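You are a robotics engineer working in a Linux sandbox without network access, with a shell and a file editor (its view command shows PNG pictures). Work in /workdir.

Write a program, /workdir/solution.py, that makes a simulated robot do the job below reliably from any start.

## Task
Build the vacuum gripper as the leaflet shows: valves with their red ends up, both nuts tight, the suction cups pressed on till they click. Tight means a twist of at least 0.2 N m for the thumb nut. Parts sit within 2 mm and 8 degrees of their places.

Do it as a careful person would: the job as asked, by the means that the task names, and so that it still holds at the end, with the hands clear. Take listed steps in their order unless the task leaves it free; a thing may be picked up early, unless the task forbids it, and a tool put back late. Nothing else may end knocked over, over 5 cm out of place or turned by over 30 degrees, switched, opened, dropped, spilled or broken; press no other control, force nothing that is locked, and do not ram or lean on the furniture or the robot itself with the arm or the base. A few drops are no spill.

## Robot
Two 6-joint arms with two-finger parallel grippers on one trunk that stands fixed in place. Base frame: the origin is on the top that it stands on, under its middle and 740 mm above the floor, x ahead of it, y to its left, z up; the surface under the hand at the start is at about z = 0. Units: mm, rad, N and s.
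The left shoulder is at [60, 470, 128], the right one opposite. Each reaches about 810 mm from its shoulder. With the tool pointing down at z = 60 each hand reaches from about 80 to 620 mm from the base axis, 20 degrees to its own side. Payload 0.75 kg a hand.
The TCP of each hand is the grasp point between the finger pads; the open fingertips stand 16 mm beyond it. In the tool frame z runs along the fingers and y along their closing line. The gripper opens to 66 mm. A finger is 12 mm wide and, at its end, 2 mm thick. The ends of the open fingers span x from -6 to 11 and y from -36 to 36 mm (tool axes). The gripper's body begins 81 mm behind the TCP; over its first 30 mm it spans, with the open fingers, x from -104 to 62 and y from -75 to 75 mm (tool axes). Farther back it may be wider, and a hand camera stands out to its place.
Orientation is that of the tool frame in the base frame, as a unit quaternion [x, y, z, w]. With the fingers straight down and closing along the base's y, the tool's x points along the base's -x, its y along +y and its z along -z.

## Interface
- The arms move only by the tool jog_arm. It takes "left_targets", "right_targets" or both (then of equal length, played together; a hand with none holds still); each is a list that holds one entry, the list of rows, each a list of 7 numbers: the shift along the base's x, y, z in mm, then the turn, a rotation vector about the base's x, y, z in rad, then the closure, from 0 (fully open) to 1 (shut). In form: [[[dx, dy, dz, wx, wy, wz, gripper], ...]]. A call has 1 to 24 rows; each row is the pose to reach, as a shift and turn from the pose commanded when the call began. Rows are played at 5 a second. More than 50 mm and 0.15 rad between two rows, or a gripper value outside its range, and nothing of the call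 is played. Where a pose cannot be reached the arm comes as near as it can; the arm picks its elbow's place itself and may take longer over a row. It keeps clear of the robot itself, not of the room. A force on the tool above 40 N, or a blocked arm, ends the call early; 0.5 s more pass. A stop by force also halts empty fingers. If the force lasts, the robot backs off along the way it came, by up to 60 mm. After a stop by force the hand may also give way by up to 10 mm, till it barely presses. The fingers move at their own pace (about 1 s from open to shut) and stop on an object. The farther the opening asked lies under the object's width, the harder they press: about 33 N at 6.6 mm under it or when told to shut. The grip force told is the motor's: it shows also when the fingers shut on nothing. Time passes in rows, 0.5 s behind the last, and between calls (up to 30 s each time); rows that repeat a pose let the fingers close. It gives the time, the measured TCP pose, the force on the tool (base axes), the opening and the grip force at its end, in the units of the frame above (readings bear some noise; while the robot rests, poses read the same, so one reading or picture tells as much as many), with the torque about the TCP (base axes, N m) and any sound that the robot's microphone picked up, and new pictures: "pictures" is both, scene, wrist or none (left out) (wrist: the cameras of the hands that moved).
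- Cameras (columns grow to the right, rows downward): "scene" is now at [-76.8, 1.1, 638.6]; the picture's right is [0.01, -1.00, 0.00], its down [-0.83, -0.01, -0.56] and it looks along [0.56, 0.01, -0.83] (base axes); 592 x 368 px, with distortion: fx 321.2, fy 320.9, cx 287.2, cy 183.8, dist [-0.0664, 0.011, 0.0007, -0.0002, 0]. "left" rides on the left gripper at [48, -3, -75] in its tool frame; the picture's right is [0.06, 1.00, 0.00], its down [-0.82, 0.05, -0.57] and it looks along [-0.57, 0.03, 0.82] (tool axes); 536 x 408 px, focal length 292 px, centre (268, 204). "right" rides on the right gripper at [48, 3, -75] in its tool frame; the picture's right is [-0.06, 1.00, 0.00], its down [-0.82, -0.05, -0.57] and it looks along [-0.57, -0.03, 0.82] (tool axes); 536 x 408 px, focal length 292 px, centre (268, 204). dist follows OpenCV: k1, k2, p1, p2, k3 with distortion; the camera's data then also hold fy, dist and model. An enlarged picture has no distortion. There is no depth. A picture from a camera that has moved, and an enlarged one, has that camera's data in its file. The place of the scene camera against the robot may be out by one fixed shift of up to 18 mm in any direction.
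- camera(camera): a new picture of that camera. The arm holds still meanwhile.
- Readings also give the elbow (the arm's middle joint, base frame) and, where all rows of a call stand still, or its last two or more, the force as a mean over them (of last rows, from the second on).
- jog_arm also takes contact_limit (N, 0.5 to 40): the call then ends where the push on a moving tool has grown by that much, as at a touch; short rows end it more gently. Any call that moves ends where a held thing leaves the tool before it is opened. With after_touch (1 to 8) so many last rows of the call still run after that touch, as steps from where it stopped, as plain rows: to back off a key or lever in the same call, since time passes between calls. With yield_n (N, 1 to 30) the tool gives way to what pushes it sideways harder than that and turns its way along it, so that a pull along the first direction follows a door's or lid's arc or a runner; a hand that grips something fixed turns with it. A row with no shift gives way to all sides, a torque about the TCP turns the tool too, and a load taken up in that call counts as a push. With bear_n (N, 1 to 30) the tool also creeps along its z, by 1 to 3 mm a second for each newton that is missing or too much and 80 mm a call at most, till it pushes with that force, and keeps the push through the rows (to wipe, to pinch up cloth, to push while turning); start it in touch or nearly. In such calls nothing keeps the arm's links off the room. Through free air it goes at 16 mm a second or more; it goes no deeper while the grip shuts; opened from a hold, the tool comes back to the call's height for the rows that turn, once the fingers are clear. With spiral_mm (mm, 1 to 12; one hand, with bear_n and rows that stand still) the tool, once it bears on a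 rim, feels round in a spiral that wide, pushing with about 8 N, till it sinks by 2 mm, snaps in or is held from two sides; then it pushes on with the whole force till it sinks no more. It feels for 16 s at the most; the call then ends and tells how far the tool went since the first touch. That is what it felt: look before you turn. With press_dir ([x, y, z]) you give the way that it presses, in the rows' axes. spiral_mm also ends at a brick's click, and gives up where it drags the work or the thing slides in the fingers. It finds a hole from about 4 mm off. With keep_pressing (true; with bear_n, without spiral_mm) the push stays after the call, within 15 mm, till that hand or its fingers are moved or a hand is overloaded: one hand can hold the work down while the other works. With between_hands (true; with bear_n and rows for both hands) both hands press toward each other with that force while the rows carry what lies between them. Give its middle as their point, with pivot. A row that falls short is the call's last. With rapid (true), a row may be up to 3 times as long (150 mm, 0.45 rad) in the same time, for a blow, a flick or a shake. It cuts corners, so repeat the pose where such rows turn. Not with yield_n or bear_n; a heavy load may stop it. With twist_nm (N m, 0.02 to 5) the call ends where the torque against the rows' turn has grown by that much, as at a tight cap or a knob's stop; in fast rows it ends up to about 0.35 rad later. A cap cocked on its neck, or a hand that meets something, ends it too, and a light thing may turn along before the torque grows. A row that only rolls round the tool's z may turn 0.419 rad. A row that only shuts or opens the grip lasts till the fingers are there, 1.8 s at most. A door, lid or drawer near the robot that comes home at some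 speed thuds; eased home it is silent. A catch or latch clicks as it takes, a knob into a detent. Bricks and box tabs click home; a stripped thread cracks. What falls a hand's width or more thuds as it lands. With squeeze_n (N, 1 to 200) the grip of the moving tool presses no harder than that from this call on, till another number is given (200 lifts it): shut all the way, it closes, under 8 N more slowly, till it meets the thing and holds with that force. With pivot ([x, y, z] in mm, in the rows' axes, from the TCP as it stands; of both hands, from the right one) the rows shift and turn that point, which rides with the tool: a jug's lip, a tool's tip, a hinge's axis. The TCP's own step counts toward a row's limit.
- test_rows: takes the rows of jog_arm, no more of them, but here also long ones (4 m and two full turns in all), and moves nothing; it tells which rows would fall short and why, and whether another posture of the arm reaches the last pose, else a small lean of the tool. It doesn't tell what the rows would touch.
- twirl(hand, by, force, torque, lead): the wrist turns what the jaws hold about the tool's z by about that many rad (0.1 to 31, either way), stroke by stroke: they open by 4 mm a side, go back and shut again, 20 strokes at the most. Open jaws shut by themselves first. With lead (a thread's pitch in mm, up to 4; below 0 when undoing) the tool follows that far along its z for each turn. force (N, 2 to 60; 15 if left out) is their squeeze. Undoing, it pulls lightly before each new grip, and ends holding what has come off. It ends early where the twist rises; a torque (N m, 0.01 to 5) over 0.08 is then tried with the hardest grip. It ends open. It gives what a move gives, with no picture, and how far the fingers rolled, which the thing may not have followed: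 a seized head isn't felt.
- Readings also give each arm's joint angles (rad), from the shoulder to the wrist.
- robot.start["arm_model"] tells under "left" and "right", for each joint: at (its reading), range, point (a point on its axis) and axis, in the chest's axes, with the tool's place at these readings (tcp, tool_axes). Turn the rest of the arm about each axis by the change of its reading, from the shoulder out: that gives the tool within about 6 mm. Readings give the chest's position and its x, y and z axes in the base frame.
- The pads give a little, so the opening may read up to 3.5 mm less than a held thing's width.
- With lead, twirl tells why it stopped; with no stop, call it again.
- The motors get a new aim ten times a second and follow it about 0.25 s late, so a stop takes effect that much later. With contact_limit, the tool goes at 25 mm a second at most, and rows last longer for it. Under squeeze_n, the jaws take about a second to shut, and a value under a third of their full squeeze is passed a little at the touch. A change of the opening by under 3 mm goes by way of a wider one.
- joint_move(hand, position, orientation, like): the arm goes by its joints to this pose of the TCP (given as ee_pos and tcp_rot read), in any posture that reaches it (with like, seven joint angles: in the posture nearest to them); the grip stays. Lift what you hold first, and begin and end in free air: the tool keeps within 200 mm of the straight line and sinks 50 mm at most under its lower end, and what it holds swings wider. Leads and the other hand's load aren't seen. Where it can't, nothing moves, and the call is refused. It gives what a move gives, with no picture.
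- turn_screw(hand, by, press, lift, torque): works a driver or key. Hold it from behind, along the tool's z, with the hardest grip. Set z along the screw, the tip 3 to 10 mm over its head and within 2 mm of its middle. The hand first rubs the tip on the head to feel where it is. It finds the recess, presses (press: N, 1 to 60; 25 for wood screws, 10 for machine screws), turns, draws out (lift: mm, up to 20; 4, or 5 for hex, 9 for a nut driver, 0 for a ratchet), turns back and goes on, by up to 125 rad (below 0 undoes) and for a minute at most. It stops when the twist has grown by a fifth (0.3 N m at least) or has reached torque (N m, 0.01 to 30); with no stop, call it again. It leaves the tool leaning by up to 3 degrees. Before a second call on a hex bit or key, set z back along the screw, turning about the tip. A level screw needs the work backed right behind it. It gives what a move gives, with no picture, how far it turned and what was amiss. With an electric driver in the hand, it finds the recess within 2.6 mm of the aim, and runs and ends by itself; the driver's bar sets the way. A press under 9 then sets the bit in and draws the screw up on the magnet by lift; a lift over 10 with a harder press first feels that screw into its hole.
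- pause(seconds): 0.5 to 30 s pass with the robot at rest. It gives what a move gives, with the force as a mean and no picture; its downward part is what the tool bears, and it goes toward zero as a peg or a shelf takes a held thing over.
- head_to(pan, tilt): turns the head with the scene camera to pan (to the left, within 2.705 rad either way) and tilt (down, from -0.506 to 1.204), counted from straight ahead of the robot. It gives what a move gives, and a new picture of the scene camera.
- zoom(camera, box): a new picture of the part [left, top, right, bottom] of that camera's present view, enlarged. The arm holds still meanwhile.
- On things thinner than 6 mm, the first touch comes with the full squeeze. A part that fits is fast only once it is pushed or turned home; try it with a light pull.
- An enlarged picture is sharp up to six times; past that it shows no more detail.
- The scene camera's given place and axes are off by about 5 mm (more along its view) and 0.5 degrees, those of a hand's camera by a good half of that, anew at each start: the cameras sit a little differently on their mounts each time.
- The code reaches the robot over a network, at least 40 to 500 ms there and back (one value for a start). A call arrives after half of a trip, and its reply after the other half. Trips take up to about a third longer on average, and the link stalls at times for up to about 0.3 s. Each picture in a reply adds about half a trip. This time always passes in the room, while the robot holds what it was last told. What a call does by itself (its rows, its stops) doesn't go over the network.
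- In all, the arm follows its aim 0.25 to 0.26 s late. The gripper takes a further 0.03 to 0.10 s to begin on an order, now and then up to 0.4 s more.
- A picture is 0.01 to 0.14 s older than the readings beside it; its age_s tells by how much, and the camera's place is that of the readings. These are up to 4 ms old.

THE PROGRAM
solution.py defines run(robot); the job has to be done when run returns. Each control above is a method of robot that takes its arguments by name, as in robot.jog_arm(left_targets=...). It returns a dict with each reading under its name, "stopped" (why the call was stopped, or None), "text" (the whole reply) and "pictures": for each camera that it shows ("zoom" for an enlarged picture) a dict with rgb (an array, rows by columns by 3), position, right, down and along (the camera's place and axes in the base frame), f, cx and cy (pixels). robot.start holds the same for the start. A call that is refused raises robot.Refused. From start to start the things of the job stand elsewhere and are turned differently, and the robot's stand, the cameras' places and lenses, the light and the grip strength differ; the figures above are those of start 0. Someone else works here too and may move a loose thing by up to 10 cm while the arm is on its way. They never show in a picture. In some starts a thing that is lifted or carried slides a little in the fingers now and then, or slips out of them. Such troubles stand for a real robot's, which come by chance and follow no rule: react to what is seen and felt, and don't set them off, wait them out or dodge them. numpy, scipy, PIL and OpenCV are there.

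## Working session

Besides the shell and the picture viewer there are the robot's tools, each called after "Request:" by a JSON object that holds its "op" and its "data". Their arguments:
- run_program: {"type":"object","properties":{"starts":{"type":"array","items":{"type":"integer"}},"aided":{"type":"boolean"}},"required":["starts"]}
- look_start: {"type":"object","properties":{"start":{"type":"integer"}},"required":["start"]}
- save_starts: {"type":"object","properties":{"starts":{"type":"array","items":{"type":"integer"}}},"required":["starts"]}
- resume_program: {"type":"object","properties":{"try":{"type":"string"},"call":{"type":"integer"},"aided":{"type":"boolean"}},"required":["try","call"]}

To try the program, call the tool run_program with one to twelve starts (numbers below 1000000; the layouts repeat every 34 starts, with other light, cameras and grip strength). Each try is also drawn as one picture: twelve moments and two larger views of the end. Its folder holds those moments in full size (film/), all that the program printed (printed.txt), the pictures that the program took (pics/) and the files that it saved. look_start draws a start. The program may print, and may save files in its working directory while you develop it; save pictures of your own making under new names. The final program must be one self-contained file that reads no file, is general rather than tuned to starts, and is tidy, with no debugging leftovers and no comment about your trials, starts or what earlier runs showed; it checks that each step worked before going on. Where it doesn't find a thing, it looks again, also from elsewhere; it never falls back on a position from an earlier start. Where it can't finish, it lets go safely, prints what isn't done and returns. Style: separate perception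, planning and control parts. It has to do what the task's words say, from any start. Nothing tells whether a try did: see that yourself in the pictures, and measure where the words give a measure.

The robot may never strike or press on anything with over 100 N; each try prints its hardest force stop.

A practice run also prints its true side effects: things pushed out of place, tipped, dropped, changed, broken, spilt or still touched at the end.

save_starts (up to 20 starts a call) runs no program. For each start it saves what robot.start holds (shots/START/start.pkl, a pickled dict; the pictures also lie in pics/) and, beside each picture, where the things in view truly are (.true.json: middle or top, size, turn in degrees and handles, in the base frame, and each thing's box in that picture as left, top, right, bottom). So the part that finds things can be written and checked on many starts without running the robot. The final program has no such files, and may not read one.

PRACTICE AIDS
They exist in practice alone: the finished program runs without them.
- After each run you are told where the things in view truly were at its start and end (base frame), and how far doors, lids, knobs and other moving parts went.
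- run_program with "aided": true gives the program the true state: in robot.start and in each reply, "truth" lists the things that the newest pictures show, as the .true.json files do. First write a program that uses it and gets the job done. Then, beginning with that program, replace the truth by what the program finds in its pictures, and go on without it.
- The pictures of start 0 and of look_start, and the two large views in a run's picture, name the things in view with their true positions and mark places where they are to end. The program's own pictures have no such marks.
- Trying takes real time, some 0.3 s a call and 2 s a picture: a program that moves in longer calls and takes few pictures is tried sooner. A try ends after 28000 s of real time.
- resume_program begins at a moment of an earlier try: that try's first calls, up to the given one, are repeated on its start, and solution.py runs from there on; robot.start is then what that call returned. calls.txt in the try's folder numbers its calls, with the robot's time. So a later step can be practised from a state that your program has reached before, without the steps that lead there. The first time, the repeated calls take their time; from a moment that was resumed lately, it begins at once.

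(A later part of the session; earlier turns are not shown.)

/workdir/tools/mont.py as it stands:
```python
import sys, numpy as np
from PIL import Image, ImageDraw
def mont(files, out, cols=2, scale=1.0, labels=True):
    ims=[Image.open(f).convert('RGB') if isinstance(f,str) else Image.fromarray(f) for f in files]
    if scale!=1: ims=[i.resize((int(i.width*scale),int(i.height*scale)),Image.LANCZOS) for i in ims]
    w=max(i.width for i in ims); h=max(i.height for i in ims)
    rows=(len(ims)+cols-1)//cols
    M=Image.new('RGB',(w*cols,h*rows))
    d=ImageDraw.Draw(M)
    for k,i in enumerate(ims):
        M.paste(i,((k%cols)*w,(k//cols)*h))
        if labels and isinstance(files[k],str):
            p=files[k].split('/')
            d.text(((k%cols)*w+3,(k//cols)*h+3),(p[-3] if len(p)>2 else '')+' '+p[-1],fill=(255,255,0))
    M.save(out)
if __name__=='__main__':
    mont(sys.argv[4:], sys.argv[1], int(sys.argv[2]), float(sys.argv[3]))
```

```bash
cd /workdir; cat src/c_vision.py; cat lab.py; cat tools/kin.py; cat tools/t4.py
```

```text
# ======================================================================================
# Perception
# ======================================================================================

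class Picture:
    """An undistorted picture with its camera's pose as the robot reads it."""

    def __init__(self, data):
        self.rgb = np.asarray(data["rgb"], np.uint8)
        self.f = float(data["f"])
        self.centre = np.array([data["cx"], data["cy"]], float)
        self.size = np.array(self.rgb.shape[1::-1])
        axes = np.array([data["right"], data["down"], data["along"]], float).T
        self.read_pose = pose_of(data["position"], Rotation.from_matrix(axes).as_matrix())
        self.pose = self.read_pose
        self.covered = np.zeros(self.rgb.shape[:2], np.uint8)

    @cached_property
    def smooth(self):
        return cv2.GaussianBlur(self.rgb.astype(np.float32), (0, 0), 0.9)

    def project(self, local):
        return self.centre + self.f * local[..., :2] / np.maximum(local[..., 2:], 1.0)

    def pixel(self, points):
        return self.project(carry(inverse(self.pose), points))

    def on_level(self, pixels, z):
        """Where the rays through the pixels meet the height z."""
        flat = (np.asarray(pixels, float) - self.centre) / self.f
        rays = np.concatenate([flat, np.ones_like(flat[..., :1])], axis=-1) @ self.pose[:3, :3].T
        return self.pose[:3, 3] + rays * (z - self.pose[2, 3]) / np.minimum(rays[..., 2:], -0.05)

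    def mask_of(self, shape, view, margin=0):
        """The pixels that a shape with the pose `view` in the camera's frame takes up."""
        mask = np.zeros_like(self.covered)
        for solid in shape.solids:
            pixels = self.project(carry(view, solid.corners)).clip(-8000, 8000)
            hull = cv2.convexHull(pixels.astype(np.int32))
            cv2.fillConvexPoly(mask, hull, 1)
            if margin:
                cv2.polylines(mask, [hull], True, 1, 2 * int(margin))
        return mask

    def shows(self, pixels, border=3):
        inside = ((pixels > border) & (pixels < self.size - border)).all(axis=-1)
        index = pixels.astype(int).clip(0, self.size - 1)
        return inside & (self.covered[index[..., 1], index[..., 0]] == 0)

    def sample(self, image, pixels):
        at = (pixels - 0.5).astype(np.float32)
        return cv2.remap(image, at[..., 0], at[..., 1], cv2.INTER_LINEAR,
                         borderMode=cv2.BORDER_REPLICATE)

    def contrast(self, tint):
        """The picture as one weighted sum of its colours, or whole if no tint is given."""
        return self.smooth if tint is None else self.smooth @ np.float32(tint)


@dataclass
class Fit:
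    """A shape's pose in a camera's frame, and how well the picture bears it out."""
    view: np.ndarray
    matched: int
    visible: int
    information: np.ndarray

    @property
    def share(self):
        return self.matched / max(self.visible, 1)


def projected_contour(picture, shape, view):
    points, tangents = shape.contour(view)
    pixels = picture.project(carry(view, points))
    direction = unit(picture.project(carry(view, points + 0.1 * tangents)) - pixels)
    return points, pixels, np.c_[direction[:, 1], -direction[:, 0]]


def nearest_edges(picture, image, pixels, normals, reach):
    """Offset along each normal to the clearest edge within reach, and its strength.
    In a one-channel image only edges that fall along the normal count."""
    steps = np.arange(-reach - 1, reach + 1.01, 0.5)
    line = pixels[:, None] + steps[:, None] * normals[:, None]
    aside = 1.5 * np.c_[-normals[:, 1], normals[:, 0]][:, None]
    profile = sum(picture.sample(image, line + k * aside) for k in (-1, 0, 1)) / 3
    slope = profile[:, :-2] - profile[:, 2:]
    if slope.ndim == 3:
        slope = 100 * np.linalg.norm(slope, axis=2) / (np.median(profile.mean(2), 1)[:, None] + 20)
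    steps = steps[1:-1]
    peak = (slope[:, 1:-1] >= slope[:, :-2]) & (slope[:, 1:-1] >= slope[:, 2:])
    favour = np.exp(-0.8 * (steps[1:-1] / reach) ** 2)
    best = np.where(peak, slope[:, 1:-1] * favour, -1).argmax(axis=1)
    rows = np.arange(len(best))
    before, at, after = (slope[rows, best + k] for k in range(3))
    fine = np.clip(0.5 * (before - after) / np.minimum(before - 2 * at + after, -1e-6), -1, 1)
    return steps[best + 1] + 0.5 * fine, np.where(peak[rows, best], at, 0)


def fit_shape(picture, shape, view, spread, tint=None, reach=6.0, prior=None, grain=0.4):
    """Moves a shape from the pose `view` until its contour lies on the picture's edges.
    `spread` says how far it may shift and turn from `prior`, along its own axes."""
    image = picture.contrast(tint)
    prior = view if prior is None else prior
    stiffness = np.diag(1 / np.square(spread))
    fit = Fit(view, 0, 0, stiffness)
    for span in np.geomspace(reach, 2.0, 8):
        points, pixels, normals = projected_contour(picture, shape, view)
        shown = picture.shows(pixels)
        if shown.sum() < 8:
            return Fit(view, 0, int(shown.sum()), stiffness)
        points, pixels, normals = points[shown], pixels[shown], normals[shown]
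        offsets, strength = nearest_edges(picture, image, pixels, normals, span)
        usable = (strength > 2.0) & picture.shows(pixels + offsets[:, None] * normals)
        local = carry(view, points)
        pull = np.c_[normals, -(normals * local[:, :2]).sum(1) / local[:, 2]] / local[:, 2:]
        pull = picture.f * pull @ view[:3, :3]
        jacobian = np.c_[pull, np.cross(points, pull)]
        away = difference(inverse(prior) @ view, np.eye(4))
        scale = max(span / 4, grain)
        step = np.zeros(6)
        for width in (3 * scale, 2 * scale, scale, scale):
            weight = usable / (1 + ((offsets - jacobian @ step) / width) ** 2) / (3 * scale) ** 2
            information = jacobian.T @ (jacobian * weight[:, None]) + stiffness
            step = np.linalg.solve(information, jacobian.T @ (weight * offsets) - stiffness @ away)
        view = view @ pose_of(step[:3], step[3:])
        matched = usable & (abs(offsets - jacobian @ step) < 2 * grain)
        fit = Fit(view, int(matched.sum()), len(points), information)
    return fit
import numpy as np, pickle, time
from scipy.spatial.transform import Rotation as Rot
LOG=[]
def Rdown(yaw=0.0):
    return Rot.from_euler('z',yaw).as_matrix()@np.diag([-1.,1.,-1.])
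class Lab:
    def __init__(s, robot):
        s.r=robot; s.last=dict(robot.start); s.grip={'left':0.,'right':0.}
        s.log=[('start',{}, s.strip(robot.start))]; s.t0=time.time()
    def strip(s,r):
        d={k:v for k,v in r.items() if k!='pictures'}
        d['pictures']={c:{k:v for k,v in p.items()} for c,p in r.get('pictures',{}).items()}
        return d
    def call(s,name,**kw):
        r=getattr(s.r,name)(**kw)
        s.last.update({k:v for k,v in r.items()})
        s.log.append((name,kw,s.strip(r)))
        return r
    def pose(s,h):
        return np.array(s.last[h+'_ee_pos']), Rot.from_quat(s.last[h+'_tcp_rot']).as_matrix()
    def delta(s,h,dp,dr=(0,0,0),grip=None,step=40.,hold=0,**kw):
        if grip is not None: s.grip[h]=grip
        dp=np.array(dp,float); dr=np.array(dr,float)
        n=int(max(1,np.ceil(np.linalg.norm(dp)/step),np.ceil(np.linalg.norm(dr)/0.14)))
        k=int(np.ceil(n/(24-hold))); n=int(np.ceil(n/k))
        for _ in range(k):
            rows=[[*(dp/k*i/n),*(dr/k*i/n),s.grip[h]] for i in range(1,n+1)]
            rows+= [rows[-1]]*hold
            r=s.call('jog_arm',**{h+'_targets':[[[float(x) for x in q] for q in rows]]},**kw)
            if r['stopped']: break
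        return r
    def goto(s,h,p,R=None,it=1,**kw):
        for _ in range(it):
            p0,R0=s.pose(h)
            dr=Rot.from_matrix(R@R0.T).as_rotvec() if R is not None else np.zeros(3)
            r=s.delta(h,np.array(p)-p0,dr,**kw)
        return r
    def zoom(s,cam,box): return s.call('zoom',camera=cam,box=[float(b) for b in np.clip(box,0,[592,368]*2 if cam=='scene' else [536,408]*2)])['pictures']['zoom']
    def cam(s,cam): return s.call('camera',camera=cam)['pictures'][cam]
    def save(s,name='log.pkl'):
        pickle.dump(s.log,open(name,'wb')); print('real',time.time()-s.t0)
def proj(p,X):
    d=np.array(X,float)-p['position']
    z=d@p['along']
    return np.stack([p['cx']+p['f']*(d@p['right'])/z, p['cy']+p['f']*(d@p['down'])/z],-1)
import numpy as np
from scipy.spatial.transform import Rotation as Rot
J=[0,1,3,4,5,6]
class Kin:
    def __init__(s,m,chest=(0,0,128)):
        s.q0=np.array(m['at'])[J]; s.pt=np.array(m['point'])[J]+chest; ax=np.array(m['axis'])[J]; s.ax=ax/np.linalg.norm(ax,axis=1)[:,None]
        s.p=np.array(m['tcp'])+chest; s.R=Rot.from_matrix(np.array(m['tool_axes']).T).as_matrix(); s.rng=np.array(m['range'])[J]
    def fk(s,q):
        R=np.eye(3); t=np.zeros(3); A=[];Pn=[]
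        for i in range(6):
            A.append(R@s.ax[i]); Pn.append(R@s.pt[i]+t)
            Ri=Rot.from_rotvec(s.ax[i]*(q[i]-s.q0[i])).as_matrix()
            t=t+R@(s.pt[i]-Ri@s.pt[i]); R=R@Ri
        p=R@s.p+t; A=np.array(A);Pn=np.array(Pn)
        s.A,s.Pn=A,Pn
        return p,R@s.R,np.r_[np.cross(A,p-Pn).T,A.T]
    def ik(s,p,R,q):
        q=np.array(q,float)
        for _ in range(30):
            p0,R0,Jm=s.fk(q); e=np.r_[p-p0,Rot.from_matrix(R@R0.T).as_rotvec()]
            q+=np.clip(np.linalg.solve(Jm,e),-.2,.2)
        return q
import sys; sys.path.insert(0,'tools')
from geo import *
from mont import mont
def model():
    l=[rect((0,0,30),240,120,5),rect((0,0,30),182.2,104.2,5)]
    l+=[circ((sx*68,sy*32,16),8.0,16) for sx in(-1,0,1) for sy in(-1,1)]
    l+=[circ((-38,0,16),13.05,24),rect((38,0,16),19.3,33.2,4)]
    return cat(l)
P,T=model()
def prep(p):
    img=cv2.GaussianBlur(np.log(p['rgb'].astype(np.float32)+10),(0,0),1.0); p['img']=img*100
    p['dark']=cv2.dilate(cv2.morphologyEx((p['rgb'].max(2)<0.42*np.percentile(p['rgb'].max(2),75)).astype(np.uint8),cv2.MORPH_OPEN,np.ones((9,9))),np.ones((9,9)))
    gx=cv2.Sobel(img,cv2.CV_32F,1,0)/8; gy=cv2.Sobel(img,cv2.CV_32F,0,1)/8
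    M=[]
    for k in range(8):
        a=k*np.pi/8; g=np.linalg.norm(gx*np.cos(a)+gy*np.sin(a),axis=2)-np.linalg.norm(-gx*np.sin(a)+gy*np.cos(a),axis=2)
        g=np.clip(g,0,.04)/.04; g[p['dark']>0]=0
        g=cv2.GaussianBlur(cv2.dilate(g,np.ones((3,3))),(0,0),1.5); g-=cv2.blur(g,(31,31)); g[[0,-1]]=0; g[:,[0,-1]]=0; M.append(g)
    p['M']=np.array(M)
def normals(p,R,t):
    uv=proj(p,R,t,P); d=proj(p,R,t,P+T*.1)-uv; d/=np.linalg.norm(d,axis=1)[:,None]; return uv,np.stack([-d[:,1],d[:,0]],1)
def refine(p,R,t):
    for rng in (6,5,4,3,3,2,2):
        uv,n=normals(p,R,t); h,w=p['dark'].shape
        ok=(uv[:,0]>4)&(uv[:,1]>4)&(uv[:,0]<w-4)&(uv[:,1]<h-4)
        q=uv.astype(int).clip(0,[w-1,h-1]); ok&=p['dark'][q[:,1],q[:,0]]==0
        o,s=edges(p['img'],uv,n,rng); vis=ok.copy(); ok&=s>2.5
        c=((P-t)@R)[ok]; nn=n[ok]; o=o[ok]
        g=np.c_[nn/c[:,2:],-(nn*c[:,:2]).sum(1)/c[:,2]**2]*p['f']
        A=np.c_[np.cross(g,c),-g]; x=np.zeros(6)
        for _ in range(5):
            r=o-A@x; wt=1/(1+(r/(rng/5))**2); H=A.T@(A*wt[:,None])+np.diag([1e2]*3+[1e-2]*3); x=np.linalg.solve(H,A.T@(wt*o))
        t=t+R@x[3:]; R=R@Rot.from_rotvec(x[:3]).as_matrix()
    return R,t,(abs(r)<.7).sum(),vis.sum(),np.linalg.inv(H)
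def search(p,R,t):
    prep(p); h,w=p['dark'].shape; cand=[]
    a=np.radians(np.arange(-7,7.1,.5)); gx,gy=np.meshgrid(a,a); Rs=Rot.from_rotvec(np.c_[gx.ravel(),gy.ravel(),0*gx.ravel()]).as_matrix()
    for roll in np.radians([-4,-2,0,2,4]):
      for dz in (-10,0,10):
        R2=R@Rot.from_rotvec([0,0,roll]).as_matrix(); t2=t+[0,0,dz]
        uv,n=normals(p,R2,t2); b=np.round(np.arctan2(n[:,1],n[:,0])/(np.pi/8)).astype(int)%8
        c=((P-t2)@R2)@Rs; u=(p['cx']+p['f']*c[...,0]/c[...,2]).astype(int).clip(0,w-1); v=(p['cy']+p['f']*c[...,1]/c[...,2]).astype(int).clip(0,h-1)
        S=p['M'][b,v,u].sum(1); k=S.argmax(); cand.append((S[k],R2@Rs[k],t2))
    cand.sort(key=lambda c:-c[0])
    return max((refine(p,*c[1:]) for c in cand[:5]),key=lambda r:r[2])
if __name__=='__main__':
  np.set_printoptions(precision=1,suppress=True,linewidth=200,floatmode='fixed')
  for run in sys.argv[1:]:
    d=pickle.load(open(f'runs/{run}/rec.pkl','rb')); H=d['H']
    Rh=Rot.from_euler('z',H['yaw'],degrees=True).as_matrix(); th=np.array([*H['centre'][:2],0])-Rh@[0,10,0]
    ims=[]; out=[]
    for h in('left','right'):
      for r in d['rec'][h]:
        p=r['pic']
        if p is None: continue
        R0,t0=camRT(p); R,t,k,n,cov=search(p,Rh.T@R0,Rh.T@(t0-th))
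        ims.append(draw(p,proj(p,R,t,P),scale=1)); R=Rh@R; t=Rh@t+th
        Rt=Rot.from_quat(r['quat']).as_matrix(); tcp=t+R@R0.T@(np.array(r['p'])-t0)
        print(h[0],k,n,'cam dt',t-t0,'tcp dt',tcp-r['p'],'drot',np.degrees(Rot.from_matrix(R@R0.T).as_rotvec()),'q',np.array(r['q'])[[0,1,3,4,5,6]])
        out.append(dict(h=h,R=R,t=t,R0=R0,t0=t0,k=k,n=n,cov=cov,p=r['p'],quat=r['quat'],q=r['q'],f=r['f'],m=r['m']))
    pickle.dump(dict(obs=out,model=d['model'],H=H),open(f'v/obs_{run}.pkl','wb'))
    mont(ims,'v/a.png',7,0.5)
```

View /workdir/start0/pics/000_scene.png

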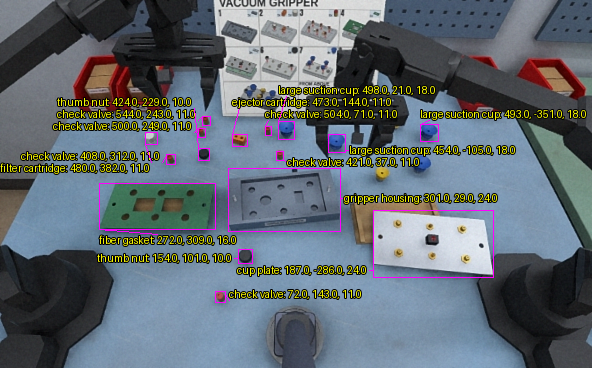

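```bash
cd /workdir; cat tools/t5.py; cat tools/dims.py; cat tools/d2.py; cat tools/d3.py; cat tools/mont.py; ls runs; ls runs/006_start0/pics | head -80
```

```text
import sys,pickle; sys.path.insert(0,'tools')
from kin import *
np.set_printoptions(precision=1,suppress=True,linewidth=220,floatmode='fixed')
def skew(v): return np.array([[0,-v[2],v[1]],[v[2],0,-v[0]],[-v[1],v[0],0]])
def grav(K,q):
    p,R,Jm=K.fk(q); A,Pn=K.A,K.Pn
    pts=[(Pn[1]*.4+Pn[2]*.6,.8,2),(Pn[2]*.5+Pn[4]*.5,.7,4),(Pn[4]*.5+p*.5-R[:,0]*8,.9,6)]
    t=np.zeros(6)
    for x,m,n in pts:
        for i in range(n): t[i]+=A[i]@np.cross(x-Pn[i],[0,0,-9.81e-3*m])
    return t
for run in sys.argv[2:]:
  d=pickle.load(open(f'v/obs_{run}.pkl','rb')); c=np.array([*d['H']['centre'][:2],0])
  for h in('left','right'):
    K=Kin(d['model'][h]); rows=[];ys=[];Ws=[];O=[]
    rec=pickle.load(open(f'runs/{run}/rec.pkl','rb'))['rec'][h]
    for o in d['obs']:
        if o['h']!=h or o['k']<.6*o['n']: continue
        q=np.array(o['q'])[J]; g=grav(K,q); p,Rt,Jm=K.fk(q); t0=o['t0']
        Jc=np.r_[np.cross(K.A,t0-K.Pn).T,K.A.T]
        cols=[Jc*.02]
        cols.append(np.r_[Rt,np.zeros((3,3))]*2); cols.append(np.r_[np.zeros((3,3)),Rt]*.004)
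        cols.append(np.c_[np.r_[np.eye(3)[:,:2]*.4,np.zeros((3,2))],np.r_[np.cross([0,0,1],t0-c),0,0,1]*.005])
        mode=sys.argv[1]
        i=[r['q'] for r in rec].index(o['q']); dq=q-np.array(rec[i-1]['q'])[J]
        if 'd' in mode: cols.append(Jc*np.tanh(dq/.02)*.005)
        if 'g' in mode: cols.append((Jc*g)[:,1:5]*[.003,.003,.02,.02])
        if 's' in mode: cols.append((Jc*np.tanh(g/.01))[:,3:6]*.005)
        if 'b' in mode: cols.append(np.r_[np.eye(3),np.zeros((3,3))]*2)
        if 'k' in mode: cols.append(Jc*(q-[1.2,.4,1.3,0,1.4,0])*.01)
        if 'h' in mode: cols+= [Jc*np.sin(q)*.005,Jc*np.cos(q)*.005]
        A=np.concatenate(cols,1); y=np.r_[o['t']-t0,Rot.from_matrix(o['R']@o['R0'].T).as_rotvec()]
        B=np.zeros((6,6)); B[:3,3:]=o['R']; B[3:,:3]=o['R']
        C=B@o['cov']@B.T*.3+np.diag([.1]*3+[2e-4]*3)**2+Jc@np.diag([.0005,.0003,.0003,.001,.001,.001])**2@Jc.T
        W=np.linalg.cholesky(np.linalg.inv(C)).T
        rows.append(A);ys.append(y);Ws.append(W);O.append((o,Jc,dq))
    A=np.concatenate([W@a for W,a in zip(Ws,rows)]); y=np.concatenate([W@a for W,a in zip(Ws,ys)])
    x=np.linalg.solve(A.T@A+np.eye(A.shape[1]),A.T@y)
    res=np.array([b-a@x for a,b in zip(rows,ys)])
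    tc=np.array([r[:3]+np.cross(r[3:],np.array(o[0]['p'])-o[0]['t0']) for r,o in zip(res,O)])
    print(run,h,'chi',np.std(y-A@x).round(2),'tcp rms',tc.std(0).round(2).tolist(),'rot',np.degrees(res[:,3:].std(0)).round(2).tolist(),'\n   dq deg',np.degrees(x[:6]*.02),'cam',x[6:9]*2,np.degrees(x[9:12]*.004),'rest',x[12:])
    if 'v' in mode:
        for r,(o,Jc,g) in zip(res,O): print(np.linalg.solve(Jc.T@np.diag([1]*3+[2e4]*3)@Jc+np.eye(6)*1e3,Jc.T@np.diag([1]*3+[2e4]*3)@r)*1e3,np.round(g*10,1),np.array(o['q'])[J])
import sys,json; sys.path.insert(0,'tools')
exec(open('src/a_geometry.py').read()+open('src/c_vision.py').read())
from PIL import Image
from mont import mont
def load(f):
    d=json.load(open(f.replace('.png','.json'))); d['rgb']=np.array(Image.open(f).convert('RGB')); return Picture(d)
def overlay(p,shape,view,col=(255,255,0),im=None):
    im=p.rgb.copy() if im is None else im
    _,px,n=projected_contour(p,shape,view)
    for (u,v),ok in zip(px,p.shows(px)):
        if ok: cv2.circle(im,(int(u),int(v)),1,col,-1)
    return im
def tune(make,g,pics,views,tint,spread,reaches=(12,8,5,3,3),gs=2.0,grain=.4):
    keys=list(g); g=dict(g); g0=dict(g); v0=list(views); views=list(views)
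    for reach in reaches:
        shape=make(g); M=[]
        views=[fit_shape(p,shape,v,spread,tint,reach,prior=a,grain=grain).view for p,v,a in zip(pics,views,v0)]
        for p,v in zip(pics,views):
            _,px,n=projected_contour(p,shape,v); o,s=nearest_edges(p,p.contrast(tint),px,n,reach); ok=(s>2)&p.shows(px)
            M.append((px[ok],(px+o[:,None]*n)[ok]))
        def f(x):
            gg={k:g[k]+x[i] for i,k in enumerate(keys)}; sh=make(gg); out=[]
            for k,(p,v) in enumerate(zip(pics,views)):
                y=x[len(keys)+6*k:][:6]; v=v@pose_of(y[:3],y[3:])
                _,px,n=projected_contour(p,sh,v)
                j=np.linalg.norm(M[k][0][:,None]-px[None],axis=2).argmin(1)
                out.append(((M[k][1]-px[j])*n[j]).sum(1)); out.append(difference(inverse(v0[k])@v,np.eye(4))/spread)
            out.append([(gg[k]-g0[k])/gs for k in keys])
            return np.concatenate(out)
        n=len(keys)+6*len(pics); x=np.zeros(n); h=np.r_[[.1]*len(keys),np.tile([.1]*3+[.002]*3,len(pics))]
        for _ in range(2):
            r=f(x); Jm=np.stack([(f(x+np.eye(n)[i]*h[i])-f(x-np.eye(n)[i]*h[i]))/(2*h[i]) for i in range(n)],1)
            w=1/(1+(r/max(reach/4,.7))**2); x-=np.linalg.solve(Jm.T@(Jm*w[:,None])+np.diag(1e-3/h**2),Jm.T@(w*r))
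        g={k:g[k]+x[i] for i,k in enumerate(keys)}
        views=[v@pose_of(y[:3],y[3:]) for v,y in zip(views,x[len(keys):].reshape(-1,6))]
    print({k:round(float(v),2) for k,v in g.items()},'med',np.median(abs(r)).round(2))
    return g,views
exec(open('tools/dims.py').read())
import pickle
np.set_printoptions(precision=2,suppress=True)
R5='runs/005_start0/pics/%03d_zoom.png'; R6='runs/006_start0/pics/%03d_zoom.png'; R3='runs/003_start0/pics/%03d_zoom.png'
ims=[]
def guess(p,px,z,yaw=0,tilt=(0,0,0)):
    return inverse(p.pose)@pose_of(p.on_level(px,z),tilt)@upright(0,0,0,yaw)
def job(name,make,g,pics,views,tint,spread,**kw):
    print(name,end=' '); g,views=tune(make,g,pics,views,tint,np.array(spread),**kw)
    for p,v in zip(pics,views):
        ims.append(overlay(p,make(g),v)); print('   ',(p.pose@v)[:3,3],(p.pose@v)[:3,2],np.degrees(yaw_of(p.pose@v)))
def dark(p): return p
def dark2(p): p.covered=cv2.dilate(cv2.morphologyEx((p.rgb.max(2)<55).astype(np.uint8),cv2.MORPH_OPEN,np.ones((15,15))),np.ones((9,9))); return p
def hexa(x,y,r,h): return np.r_[ring(0,0,0,r,6),ring(0,0,h,r,6)][:,[1,0,2]]+[x,y,0]
def plate(g):
    so=[]
    for i in(-1,0,1):
      for j in(-1,1):
        k='L' if i else 'S'
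        so+=[hexa(i*68,j*32,g['h'+k],g['hz']),turned([(g['r'+k],g['hz']),(g['r'+k],g['nz']-1.8),(g['r'+k]-1.8,g['nz'])],i*68,j*32,12)]
    so.append(np.r_[block(0,0,g['bw']-1.5,g['bh']-1.5,0,g['bz']),block(0,0,g['bw'],g['bh']-1.5,.7,g['bz']-.7),block(0,0,g['bw']-1.5,g['bh'],.7,g['bz']-.7)])
    return Shape(so,[rectangle(0,0,0,240,120)]+[ring(i*105,0,0,4.8) for i in(-1,1)],spacing=2)
pics=[load('runs/002_start0/pics/006_zoom.png')]+[dark(load('runs/006_start0/pics/%03d_right.png'%i)) for i in (14,21,28)]+[load(R6%i) for i in (15,22,29)]
p=pics[0]; px=(np.array([(822,584),(1324,621),(1372,867),(825,817)])-[710,489])/1.2
ok,rv,tv=cv2.solvePnP(np.array([(120,-60,0),(-120,-60,0),(-120,60,0),(120,60,0.)]),px,np.array([[p.f,0,p.centre[0]],[0,p.f,p.centre[1]],[0,0,1]]),None,flags=cv2.SOLVEPNP_IPPE)
v=pose_of(tv[:,0],rv[:,0]); W=p.pose@v; print(W)
W2=shifted(W,[-12+2,8.5-2,2+5])
views=[v]+[inverse(q.pose)@W2 for q in pics[1:]]
views[4:]=[fit_shape(pics[i],plate(dict(nz=12,hL=10.4,hS=8.4,hz=2,rL=5.2,rS=3.7,bw=22,bh=18,bz=20)),views[i],(8,8,8,.05,.05,.05),None,14).view for i in (1,2,3)]
job('plate',plate,dict(nz=12,hL=10.4,hS=8.4,hz=2,rL=5.2,rS=3.7,bw=22,bh=18,bz=20),pics,views,None,(8,8,8,.05,.05,.05),reaches=(8,4,3))
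mont(ims,'v/a.png',3,1)
exec(open('tools/dims.py').read())
from scipy.optimize import least_squares
import glob
np.set_printoptions(precision=2,suppress=True)
def mount(sg):
    r=np.array([-sg*.06,1,0]); a=np.array([-.57,-sg*.03,.82]); return r,a
d=json.load(open('runs/005_start0/pics/004_zoom.json'))
import pickle
log=pickle.load(open('runs/005_start0/log.pkl','rb'))
obs=[]; last=None
for n,kw,r in log:
    if 'right_ee_pos' in r: last=r
    if n in('zoom','camera') and kw['camera']=='right' and len(obs)<6:
        p=Picture(list(r['pictures'].values())[0]); tool=pose_of(last['right_ee_pos'],Rotation.from_quat(last['right_tcp_rot']).as_matrix())
        obs.append((p,last['right_gripper_width'],inverse(tool)@p.pose))
M=obs[0][2]; print(M)
def fingers(g,w):
    so=[]
    for s in(-1,1):
        so.append(np.array([(g['x0'],0,16),(-6,0,16),(g['x0'],g['t'],16),(-6,g['t'],16),(g['x1'],g['i'],-30),(g['x2'],g['i'],-30),(g['x1'],g['o'],-30),(g['x2'],g['o'],-30)])*[1,s,1]+[0,s*(w/2+g['gap']),0])
    return Shape(so)
g=dict(x0=6,t=2,x1=21,x2=-18,i=2,o=17,gap=0); keys=list(g); V=inverse(M)
obs=[o for o in obs if o[1]>5]
for p,w,_ in obs:
    p.covered[int(p.project(carry(V,[10,0,-8]))[1]):]=0
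for reach in (25,15,10,6,4,3,3):
    Ms=[]
    for p,w,_ in obs:
        X,px,n=projected_contour(p,fingers(g,w),V); o,s=nearest_edges(p,p.contrast((-.33,-.33,-.33)),px,n,reach); ok=(s>5)&p.shows(px)&(X[:,2]>-22)
        Ms.append((px[ok],(px+o[:,None]*n)[ok]))
    def f(x):
        gg={k:g[k]+x[i] for i,k in enumerate(keys)}; out=[]
        for (p,w,_),m in zip(obs,Ms):
            _,px,n=projected_contour(p,fingers(gg,w),V@pose_of(x[-3:])); j=np.linalg.norm(m[0][:,None]-px[None],axis=2).argmin(1); out.append(((m[1]-px[j])*n[j]).sum(1))
        return np.concatenate(out)
    n=len(keys)+3; x=np.zeros(n)
    for _ in range(3):
        r=f(x); Jm=np.stack([(f(x+np.eye(n)[i]*.1)-f(x-np.eye(n)[i]*.1))/.2 for i in range(n)],1); w=1/(1+(r/(reach/4))**2); x-=np.linalg.solve(Jm.T@(Jm*w[:,None])+np.eye(n)*.3,Jm.T@(w*r))
    g={k:g[k]+x[i] for i,k in enumerate(keys)}; V=V@pose_of(x[-3:])
print({k:round(float(v),2) for k,v in g.items()},np.median(abs(r)),inverse(V)[:3,3])
mont([overlay(p,fingers(g,w),V) for p,w,_ in obs],'v/b.png',3,1)
import sys, numpy as np
from PIL import Image, ImageDraw
def mont(files, out, cols=2, scale=1.0, labels=True):
    ims=[Image.open(f).convert('RGB') if isinstance(f,str) else Image.fromarray(f) for f in files]
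    if scale!=1: ims=[i.resize((int(i.width*scale),int(i.height*scale)),Image.LANCZOS) for i in ims]
    w=max(i.width for i in ims); h=max(i.height for i in ims)
    rows=(len(ims)+cols-1)//cols
    M=Image.new('RGB',(w*cols,h*rows))
    d=ImageDraw.Draw(M)
    for k,i in enumerate(ims):
        M.paste(i,((k%cols)*w,(k//cols)*h))
        if labels and isinstance(files[k],str):
            p=files[k].split('/')
            d.text(((k%cols)*w+3,(k//cols)*h+3),(p[-3] if len(p)>2 else '')+' '+p[-1],fill=(255,255,0))
    M.save(out)
if __name__=='__main__':
    mont(sys.argv[4:], sys.argv[1], int(sys.argv[2]), float(sys.argv[3]))
002_start0
003_start0
004_start1
004_start4
004_start6
005_start0
006_start0
000_left.json
000_left.png
000_right.json
000_right.png
000_scene.json
000_scene.png
002_scene.json
002_scene.png
004_zoom.json
004_zoom.png
007_zoom.json
007_zoom.png
008_zoom.json
008_zoom.png
014_right.json
014_right.png
015_zoom.json
015_zoom.png
021_right.json
021_right.png
022_zoom.json
022_zoom.png
028_right.json
028_right.png
029_zoom.json
029_zoom.png
035_right.json
035_right.png
036_zoom.json
036_zoom.png
042_right.json
042_right.png
043_zoom.json
043_zoom.png
050_left.json
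050_left.png
051_zoom.json
051_zoom.png
057_left.json
057_left.png
058_zoom.json
058_zoom.png
064_left.json
064_left.png
065_zoom.json
065_zoom.png
071_left.json
071_left.png
072_zoom.json
072_zoom.png
078_left.json
078_left.png
079_zoom.json
079_zoom.png
085_left.json
085_left.png
086_zoom.json
086_zoom.png
092_left.json
092_left.png
093_zoom.json
093_zoom.png
```

```bash
cd /workdir; cat tools/d1.py; cat exp.py; cat shots/0/pics/000_scene.true.json | head -60; ls -la pics v
```

```text
exec(open('tools/dims.py').read())
np.set_printoptions(precision=2,suppress=True)
R5='runs/005_start0/pics/%03d_zoom.png'; R6='runs/006_start0/pics/%03d_zoom.png'; R3='runs/003_start0/pics/%03d_zoom.png'
ims=[]
def guess(p,px,z,yaw=0):
    return inverse(p.pose)@upright(*p.on_level(px,z)[:2],0,yaw)
def job(name,make,g,items,tint,spread=(5,5,3,.03,.03,1e-3),**kw):
    pics=[load(i[0]) for i in items]; views=[guess(p,*i[1:]) for p,i in zip(pics,items)]
    print(name,end=' '); g,views=tune(make,g,pics,views,tint,np.array(spread),**kw)
    for p,v in zip(pics,views):
        ims.append(overlay(p,make(g),v)); print('   ',(p.pose@v)[:3,3],(p.pose@v)[:3,2])
WARM=(.5,0,-.5)
job('valve',lambda g:Shape([turned([(7.4-g['c0'],0),(7.4,g['c0']),(7.4,22-g['c']),(7.4-g['c'],22)])]),dict(c0=.8,c=.8),[(R6%51,(272,235),22),(R6%58,(305,232),22),(R3%14,(495,97),22)],WARM,reaches=(25,12,8,4,3))
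job('nut',lambda g:Shape([turned([(g['r']-g['c0'],g['z0']),(g['r'],g['z0']+g['c0']),(g['r'],20-g['c']),(g['r']-g['c'],20)])]),dict(r=13,z0=5,c0=1,c=1.5),[(R6%65,(268,215),20),(R6%72,(300,210),20),(R3%16,(332,142),20)],(-.33,-.33,-.33),reaches=(25,12,8,6,6),grain=1.5)
job('filter',lambda g:Shape([turned([(12.4-g['c0'],0),(12.4,g['c0']),(12.4,22-g['c']),(12.4-g['c'],22)])]),dict(c0=1,c=1.2),[(R6%79,(283,231),22)],(1,0,-.8),reaches=(25,12,8,4,3))
job('ejector',lambda g:Shape([np.r_[block(0,0,g['w'],g['h'],0,22)]]),dict(w=18,h=32),[(R6%86,(275,283),22,-.35),(R3%14,(322,152),22,-.35)],WARM,(5,5,3,.03,.03,.1),reaches=(25,12,8,4,3))
def cup(g): return Shape([turned([(g['r0'],g['z0']),(g['r'],g['h']-g['c']),(g['r']-g['c'],g['h'])]),turned([(g['rb']-3,g['z1']-2.5),(g['rb'],g['z1']-.5),(g['rb'],g['z1']+.5),(g['rb']-3,g['z1']+2.5)]),turned([(g['rb']-3,g['z2']-2.5),(g['rb'],g['z2']-.5),(g['rb'],g['z2']+.5),(g['rb']-3,g['z2']+2.5)])])
job('large',lambda g:cup(dict(g,h=36,z0=26)),dict(r0=10,r=20,c=1,rb=15.5,z1=15,z2=22),[(R5%31,(258,228),36),(R5%38,(258,268),36),(R6%36,(260,322),36),(R3%15,(321,140),36)],(-.5,0,.5),reaches=(25,12,8,4,3))
job('small',lambda g:cup(dict(g,z0=26)),dict(r0=8,r=15,c=1,rb=11.5,z1=15,z2=22,h=34),[(R5%45,(259,238),34),(R6%43,(260,292),34),('runs/002_start0/pics/008_zoom.png',(354,255),34)],WARM,reaches=(25,12,8,4,3))
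mont(ims,'v/a.png',4,.75)
def run(robot):
    L=Lab(robot)
    try:
        L.goto('left',[300,420,280],Rdown(0))
        p=L.call('head_to',pan=0.0,tilt=0.9)['pictures']['scene']
        def sz(h,d):
            u,v=proj(p,L.pose(h)[0]+[0,0,d]); w=30+d/2; L.zoom('scene',[u-w*1.6,v-w,u+w*1.6,v+w])
        L.goto('right',[300,-150,150],Rot.from_euler('y',0.7).as_matrix()@Rdown(0),grip=0.6); sz('right',25)
        L.goto('right',[300,-150,150],Rot.from_euler('y',0.7).as_matrix()@Rdown(1.57)); sz('right',25); sz('right',90)
        L.goto('right',[300,-150,150],Rdown(0),grip=0.0)
        def look(h,X,yaw,tilt,d=35,w=70):
            R=Rdown(yaw)@Rot.from_euler('y',tilt).as_matrix()
            P=np.array(X,float)-d*R[:,2]
            L.goto(h,[*P[:2],130],R); L.goto(h,P+[0,0,15],R); L.goto(h,P,R)
            c=L.cam(h); u,v=proj(c,X); L.zoom(h,[u-w*1.3,v-w,u+w*1.3,v+w]); L.delta(h,[0,0,60])
        look('right',[187,-286,35],0.0,0,45,100)
        look('right',[187,-250,35],0.0,-0.45,45,100)
        look('right',[187,-286,35],1.57,-0.45,55,100)
        look('right',[454,-105,20],0.0,-0.75,45,70)
        look('right',[359,-207,20],0.0,-0.75,45,70)
        L.goto('right',[300,-420,280],Rdown(0))
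        look('left',[408,312,12],0.0,0,45,45)
        look('left',[408,312,12],0.0,-0.7,45,45)
        look('left',[424,229,12],0.0,0,45,55)
        look('left',[424,229,12],0.0,-0.7,45,55)
        look('left',[480,382,12],0.0,-0.7,45,55)
        look('left',[473,144,12],-0.6,-0.45,45,55)
        look('left',[272,309,16],0.0,0,60,130)
    finally:
        L.save()
{"time_s": 0.0, "things": [{"name": "gripper housing", "centre": [301.0, 29.0, 24.0], "size": [240.0, 140.0, 47.0], "yaw": -83.0, "tilt": 0, "foot_top_z": [0.0, 47.0], "box": [228, 168, 340, 231]}, {"name": "check valve", "centre": [500.0, 249.0, 11.0], "size": [15.0, 15.0, 22.0], "yaw": -127.0, "tilt": 0, "foot_top_z": [0.0, 22.0], "box": [198, 128, 205, 137]}, {"name": "check valve", "centre": [421.0, 37.0, 11.0], "size": [15.0, 15.0, 22.0], "yaw": 100.0, "tilt": 0, "foot_top_z": [0.0, 22.0], "box": [276, 151, 283, 160]}, {"name": "check valve", "centre": [504.0, 71.0, 11.0], "size": [15.0, 15.0, 22.0], "yaw": -6.0, "tilt": 0, "foot_top_z": [0.0, 22.0], "box": [265, 126, 271, 135]}, {"name": "check valve", "centre": [72.0, 143.0, 11.0], "size": [15.0, 15.0, 22.0], "yaw": -35.0, "tilt": 0, "foot_top_z": [0.0, 22.0], "box": [215, 291, 225, 302]}, {"name": "check valve", "centre": [544.0, 243.0, 11.0], "size": [15.0, 15.0, 22.0], "yaw": -18.0, "tilt": 0, "foot_top_z": [0.0, 22.0], "box": [202, 116, 210, 125]}, {"name": "check valve", "centre": [408.0, 312.0, 11.0], "size": [15.0, 15.0, 22.0], "yaw": 34.0, "tilt": 0, "foot_top_z": [0.0, 22.0], "box": [166, 154, 175, 164]}, {"name": "filter cartridge", "centre": [480.0, 382.0, 11.0], "size": [25.0, 25.0, 22.0], "yaw": 17.0, "tilt": 0, "foot_top_z": [0.0, 22.0], "box": [145, 132, 157, 144]}, {"name": "ejector cartridge", "centre": [473.0, 144.0, 11.0], "size": [18.0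, 32.0, 22.0], "yaw": -20.0, "tilt": 0, "foot_top_z": [0.0, 22.0], "box": [232, 134, 247, 146]}, {"name": "fiber gasket", "centre": [272.0, 309.0, 16.0], "size": [240.0, 120.0, 3.0], "yaw": -90.0, "tilt": 0, "foot_top_z": [14.0, 17.0], "box": [99, 183, 215, 229]}, {"name": "cup plate", "centre": [187.0, -286.0, 24.0], "size": [240.0, 120.0, 24.0], "yaw": 83.0, "tilt": 7, "foot_top_z": [0.0, 47.0], "box": [373, 210, 493, 277]}, {"name": "thumb nut", "centre": [154.0, 101.0, 10.0], "size": [27.0, 27.0, 20.0], "yaw": -130.0, "tilt": 0, "foot_top_z": [0.0, 20.0], "box": [238, 249, 252, 263]}, {"name": "thumb nut", "centre": [424.0, 229.0, 10.0], "size": [27.0, 27.0, 20.0], "yaw": -137.0, "tilt": 0, "foot_top_z": [0.0, 20.0], "box": [198, 148, 209, 160]}, {"name": "large suction cup", "centre": [454.0, -105.0, 18.0], "size": [42.0, 40.0, 36.0], "yaw": -79.0, "tilt": 0, "foot_top_z": [0.0, 36.0], "box": [328, 134, 345, 152]}, {"name": "large suction cup", "centre": [498.0, 21.0, 18.0], "size": [42.0, 40.0, 36.0], "yaw": -4.0, "tilt": 0, "foot_top_z": [0.0, 36.0], "box": [278, 121, 294, 139]}, {"name": "large suction cup", "centre": [493.0, -351.0, 18.0], "size": [42.0, 40.0, 36.0], "yaw": -65.0, "tilt": 0, "foot_top_z": [0.0, 36.0], "box": [420, 124, 438, 141]}]}pics:
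total 8
drwxr-xr-x 2 agent agent 4096 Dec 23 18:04 .
drwxr-xr-x 9 agent agent 4096 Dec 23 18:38 ..

v:
total 3956
drwxr-xr-x 2 agent agent    4096 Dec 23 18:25 .
drwxr-xr-x 9 agent agent    4096 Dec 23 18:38 ..
-rw-r--r-- 1 agent agent 2720466 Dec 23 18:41 a.png
-rw-r--r-- 1 agent agent 1232005 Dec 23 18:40 b.png
-rw-r--r-- 1 agent agent   27653 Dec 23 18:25 obs_004_start1.pkl
-rw-r--r-- 1 agent agent   27653 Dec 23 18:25 obs_004_start4.pkl
-rw-r--r-- 1 agent agent   27653 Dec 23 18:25 obs_004_start6.pkl
```

```bash
cd /workdir; python tools/mont.py v/a.png 3 1 runs/006_start0/pics/{050_left,057_left,064_left,092_left,014_right,035_right}.png; python tools/mont.py v/b.png 3 1 runs/002_start0/pics/*_zoom.png; ls runs/002_start0/pics runs/003_start0/pics | grep png
```

```text
000_left.png
000_right.png
000_scene.png
001_scene.png
002_zoom.png
003_scene.png
004_zoom.png
005_zoom.png
006_zoom.png
007_zoom.png
008_zoom.png
009_zoom.png
010_zoom.png
000_left.png
000_right.png
000_scene.png
003_scene.png
004_zoom.png
005_zoom.png
006_zoom.png
007_zoom.png
008_scene.png
009_zoom.png
010_zoom.png
011_zoom.png
012_zoom.png
013_zoom.png
014_zoom.png
015_zoom.png
016_zoom.png
020_right.png
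023_right.png
027_right.png
031_right.png
034_right.png
071_right.png
072_zoom.png
```

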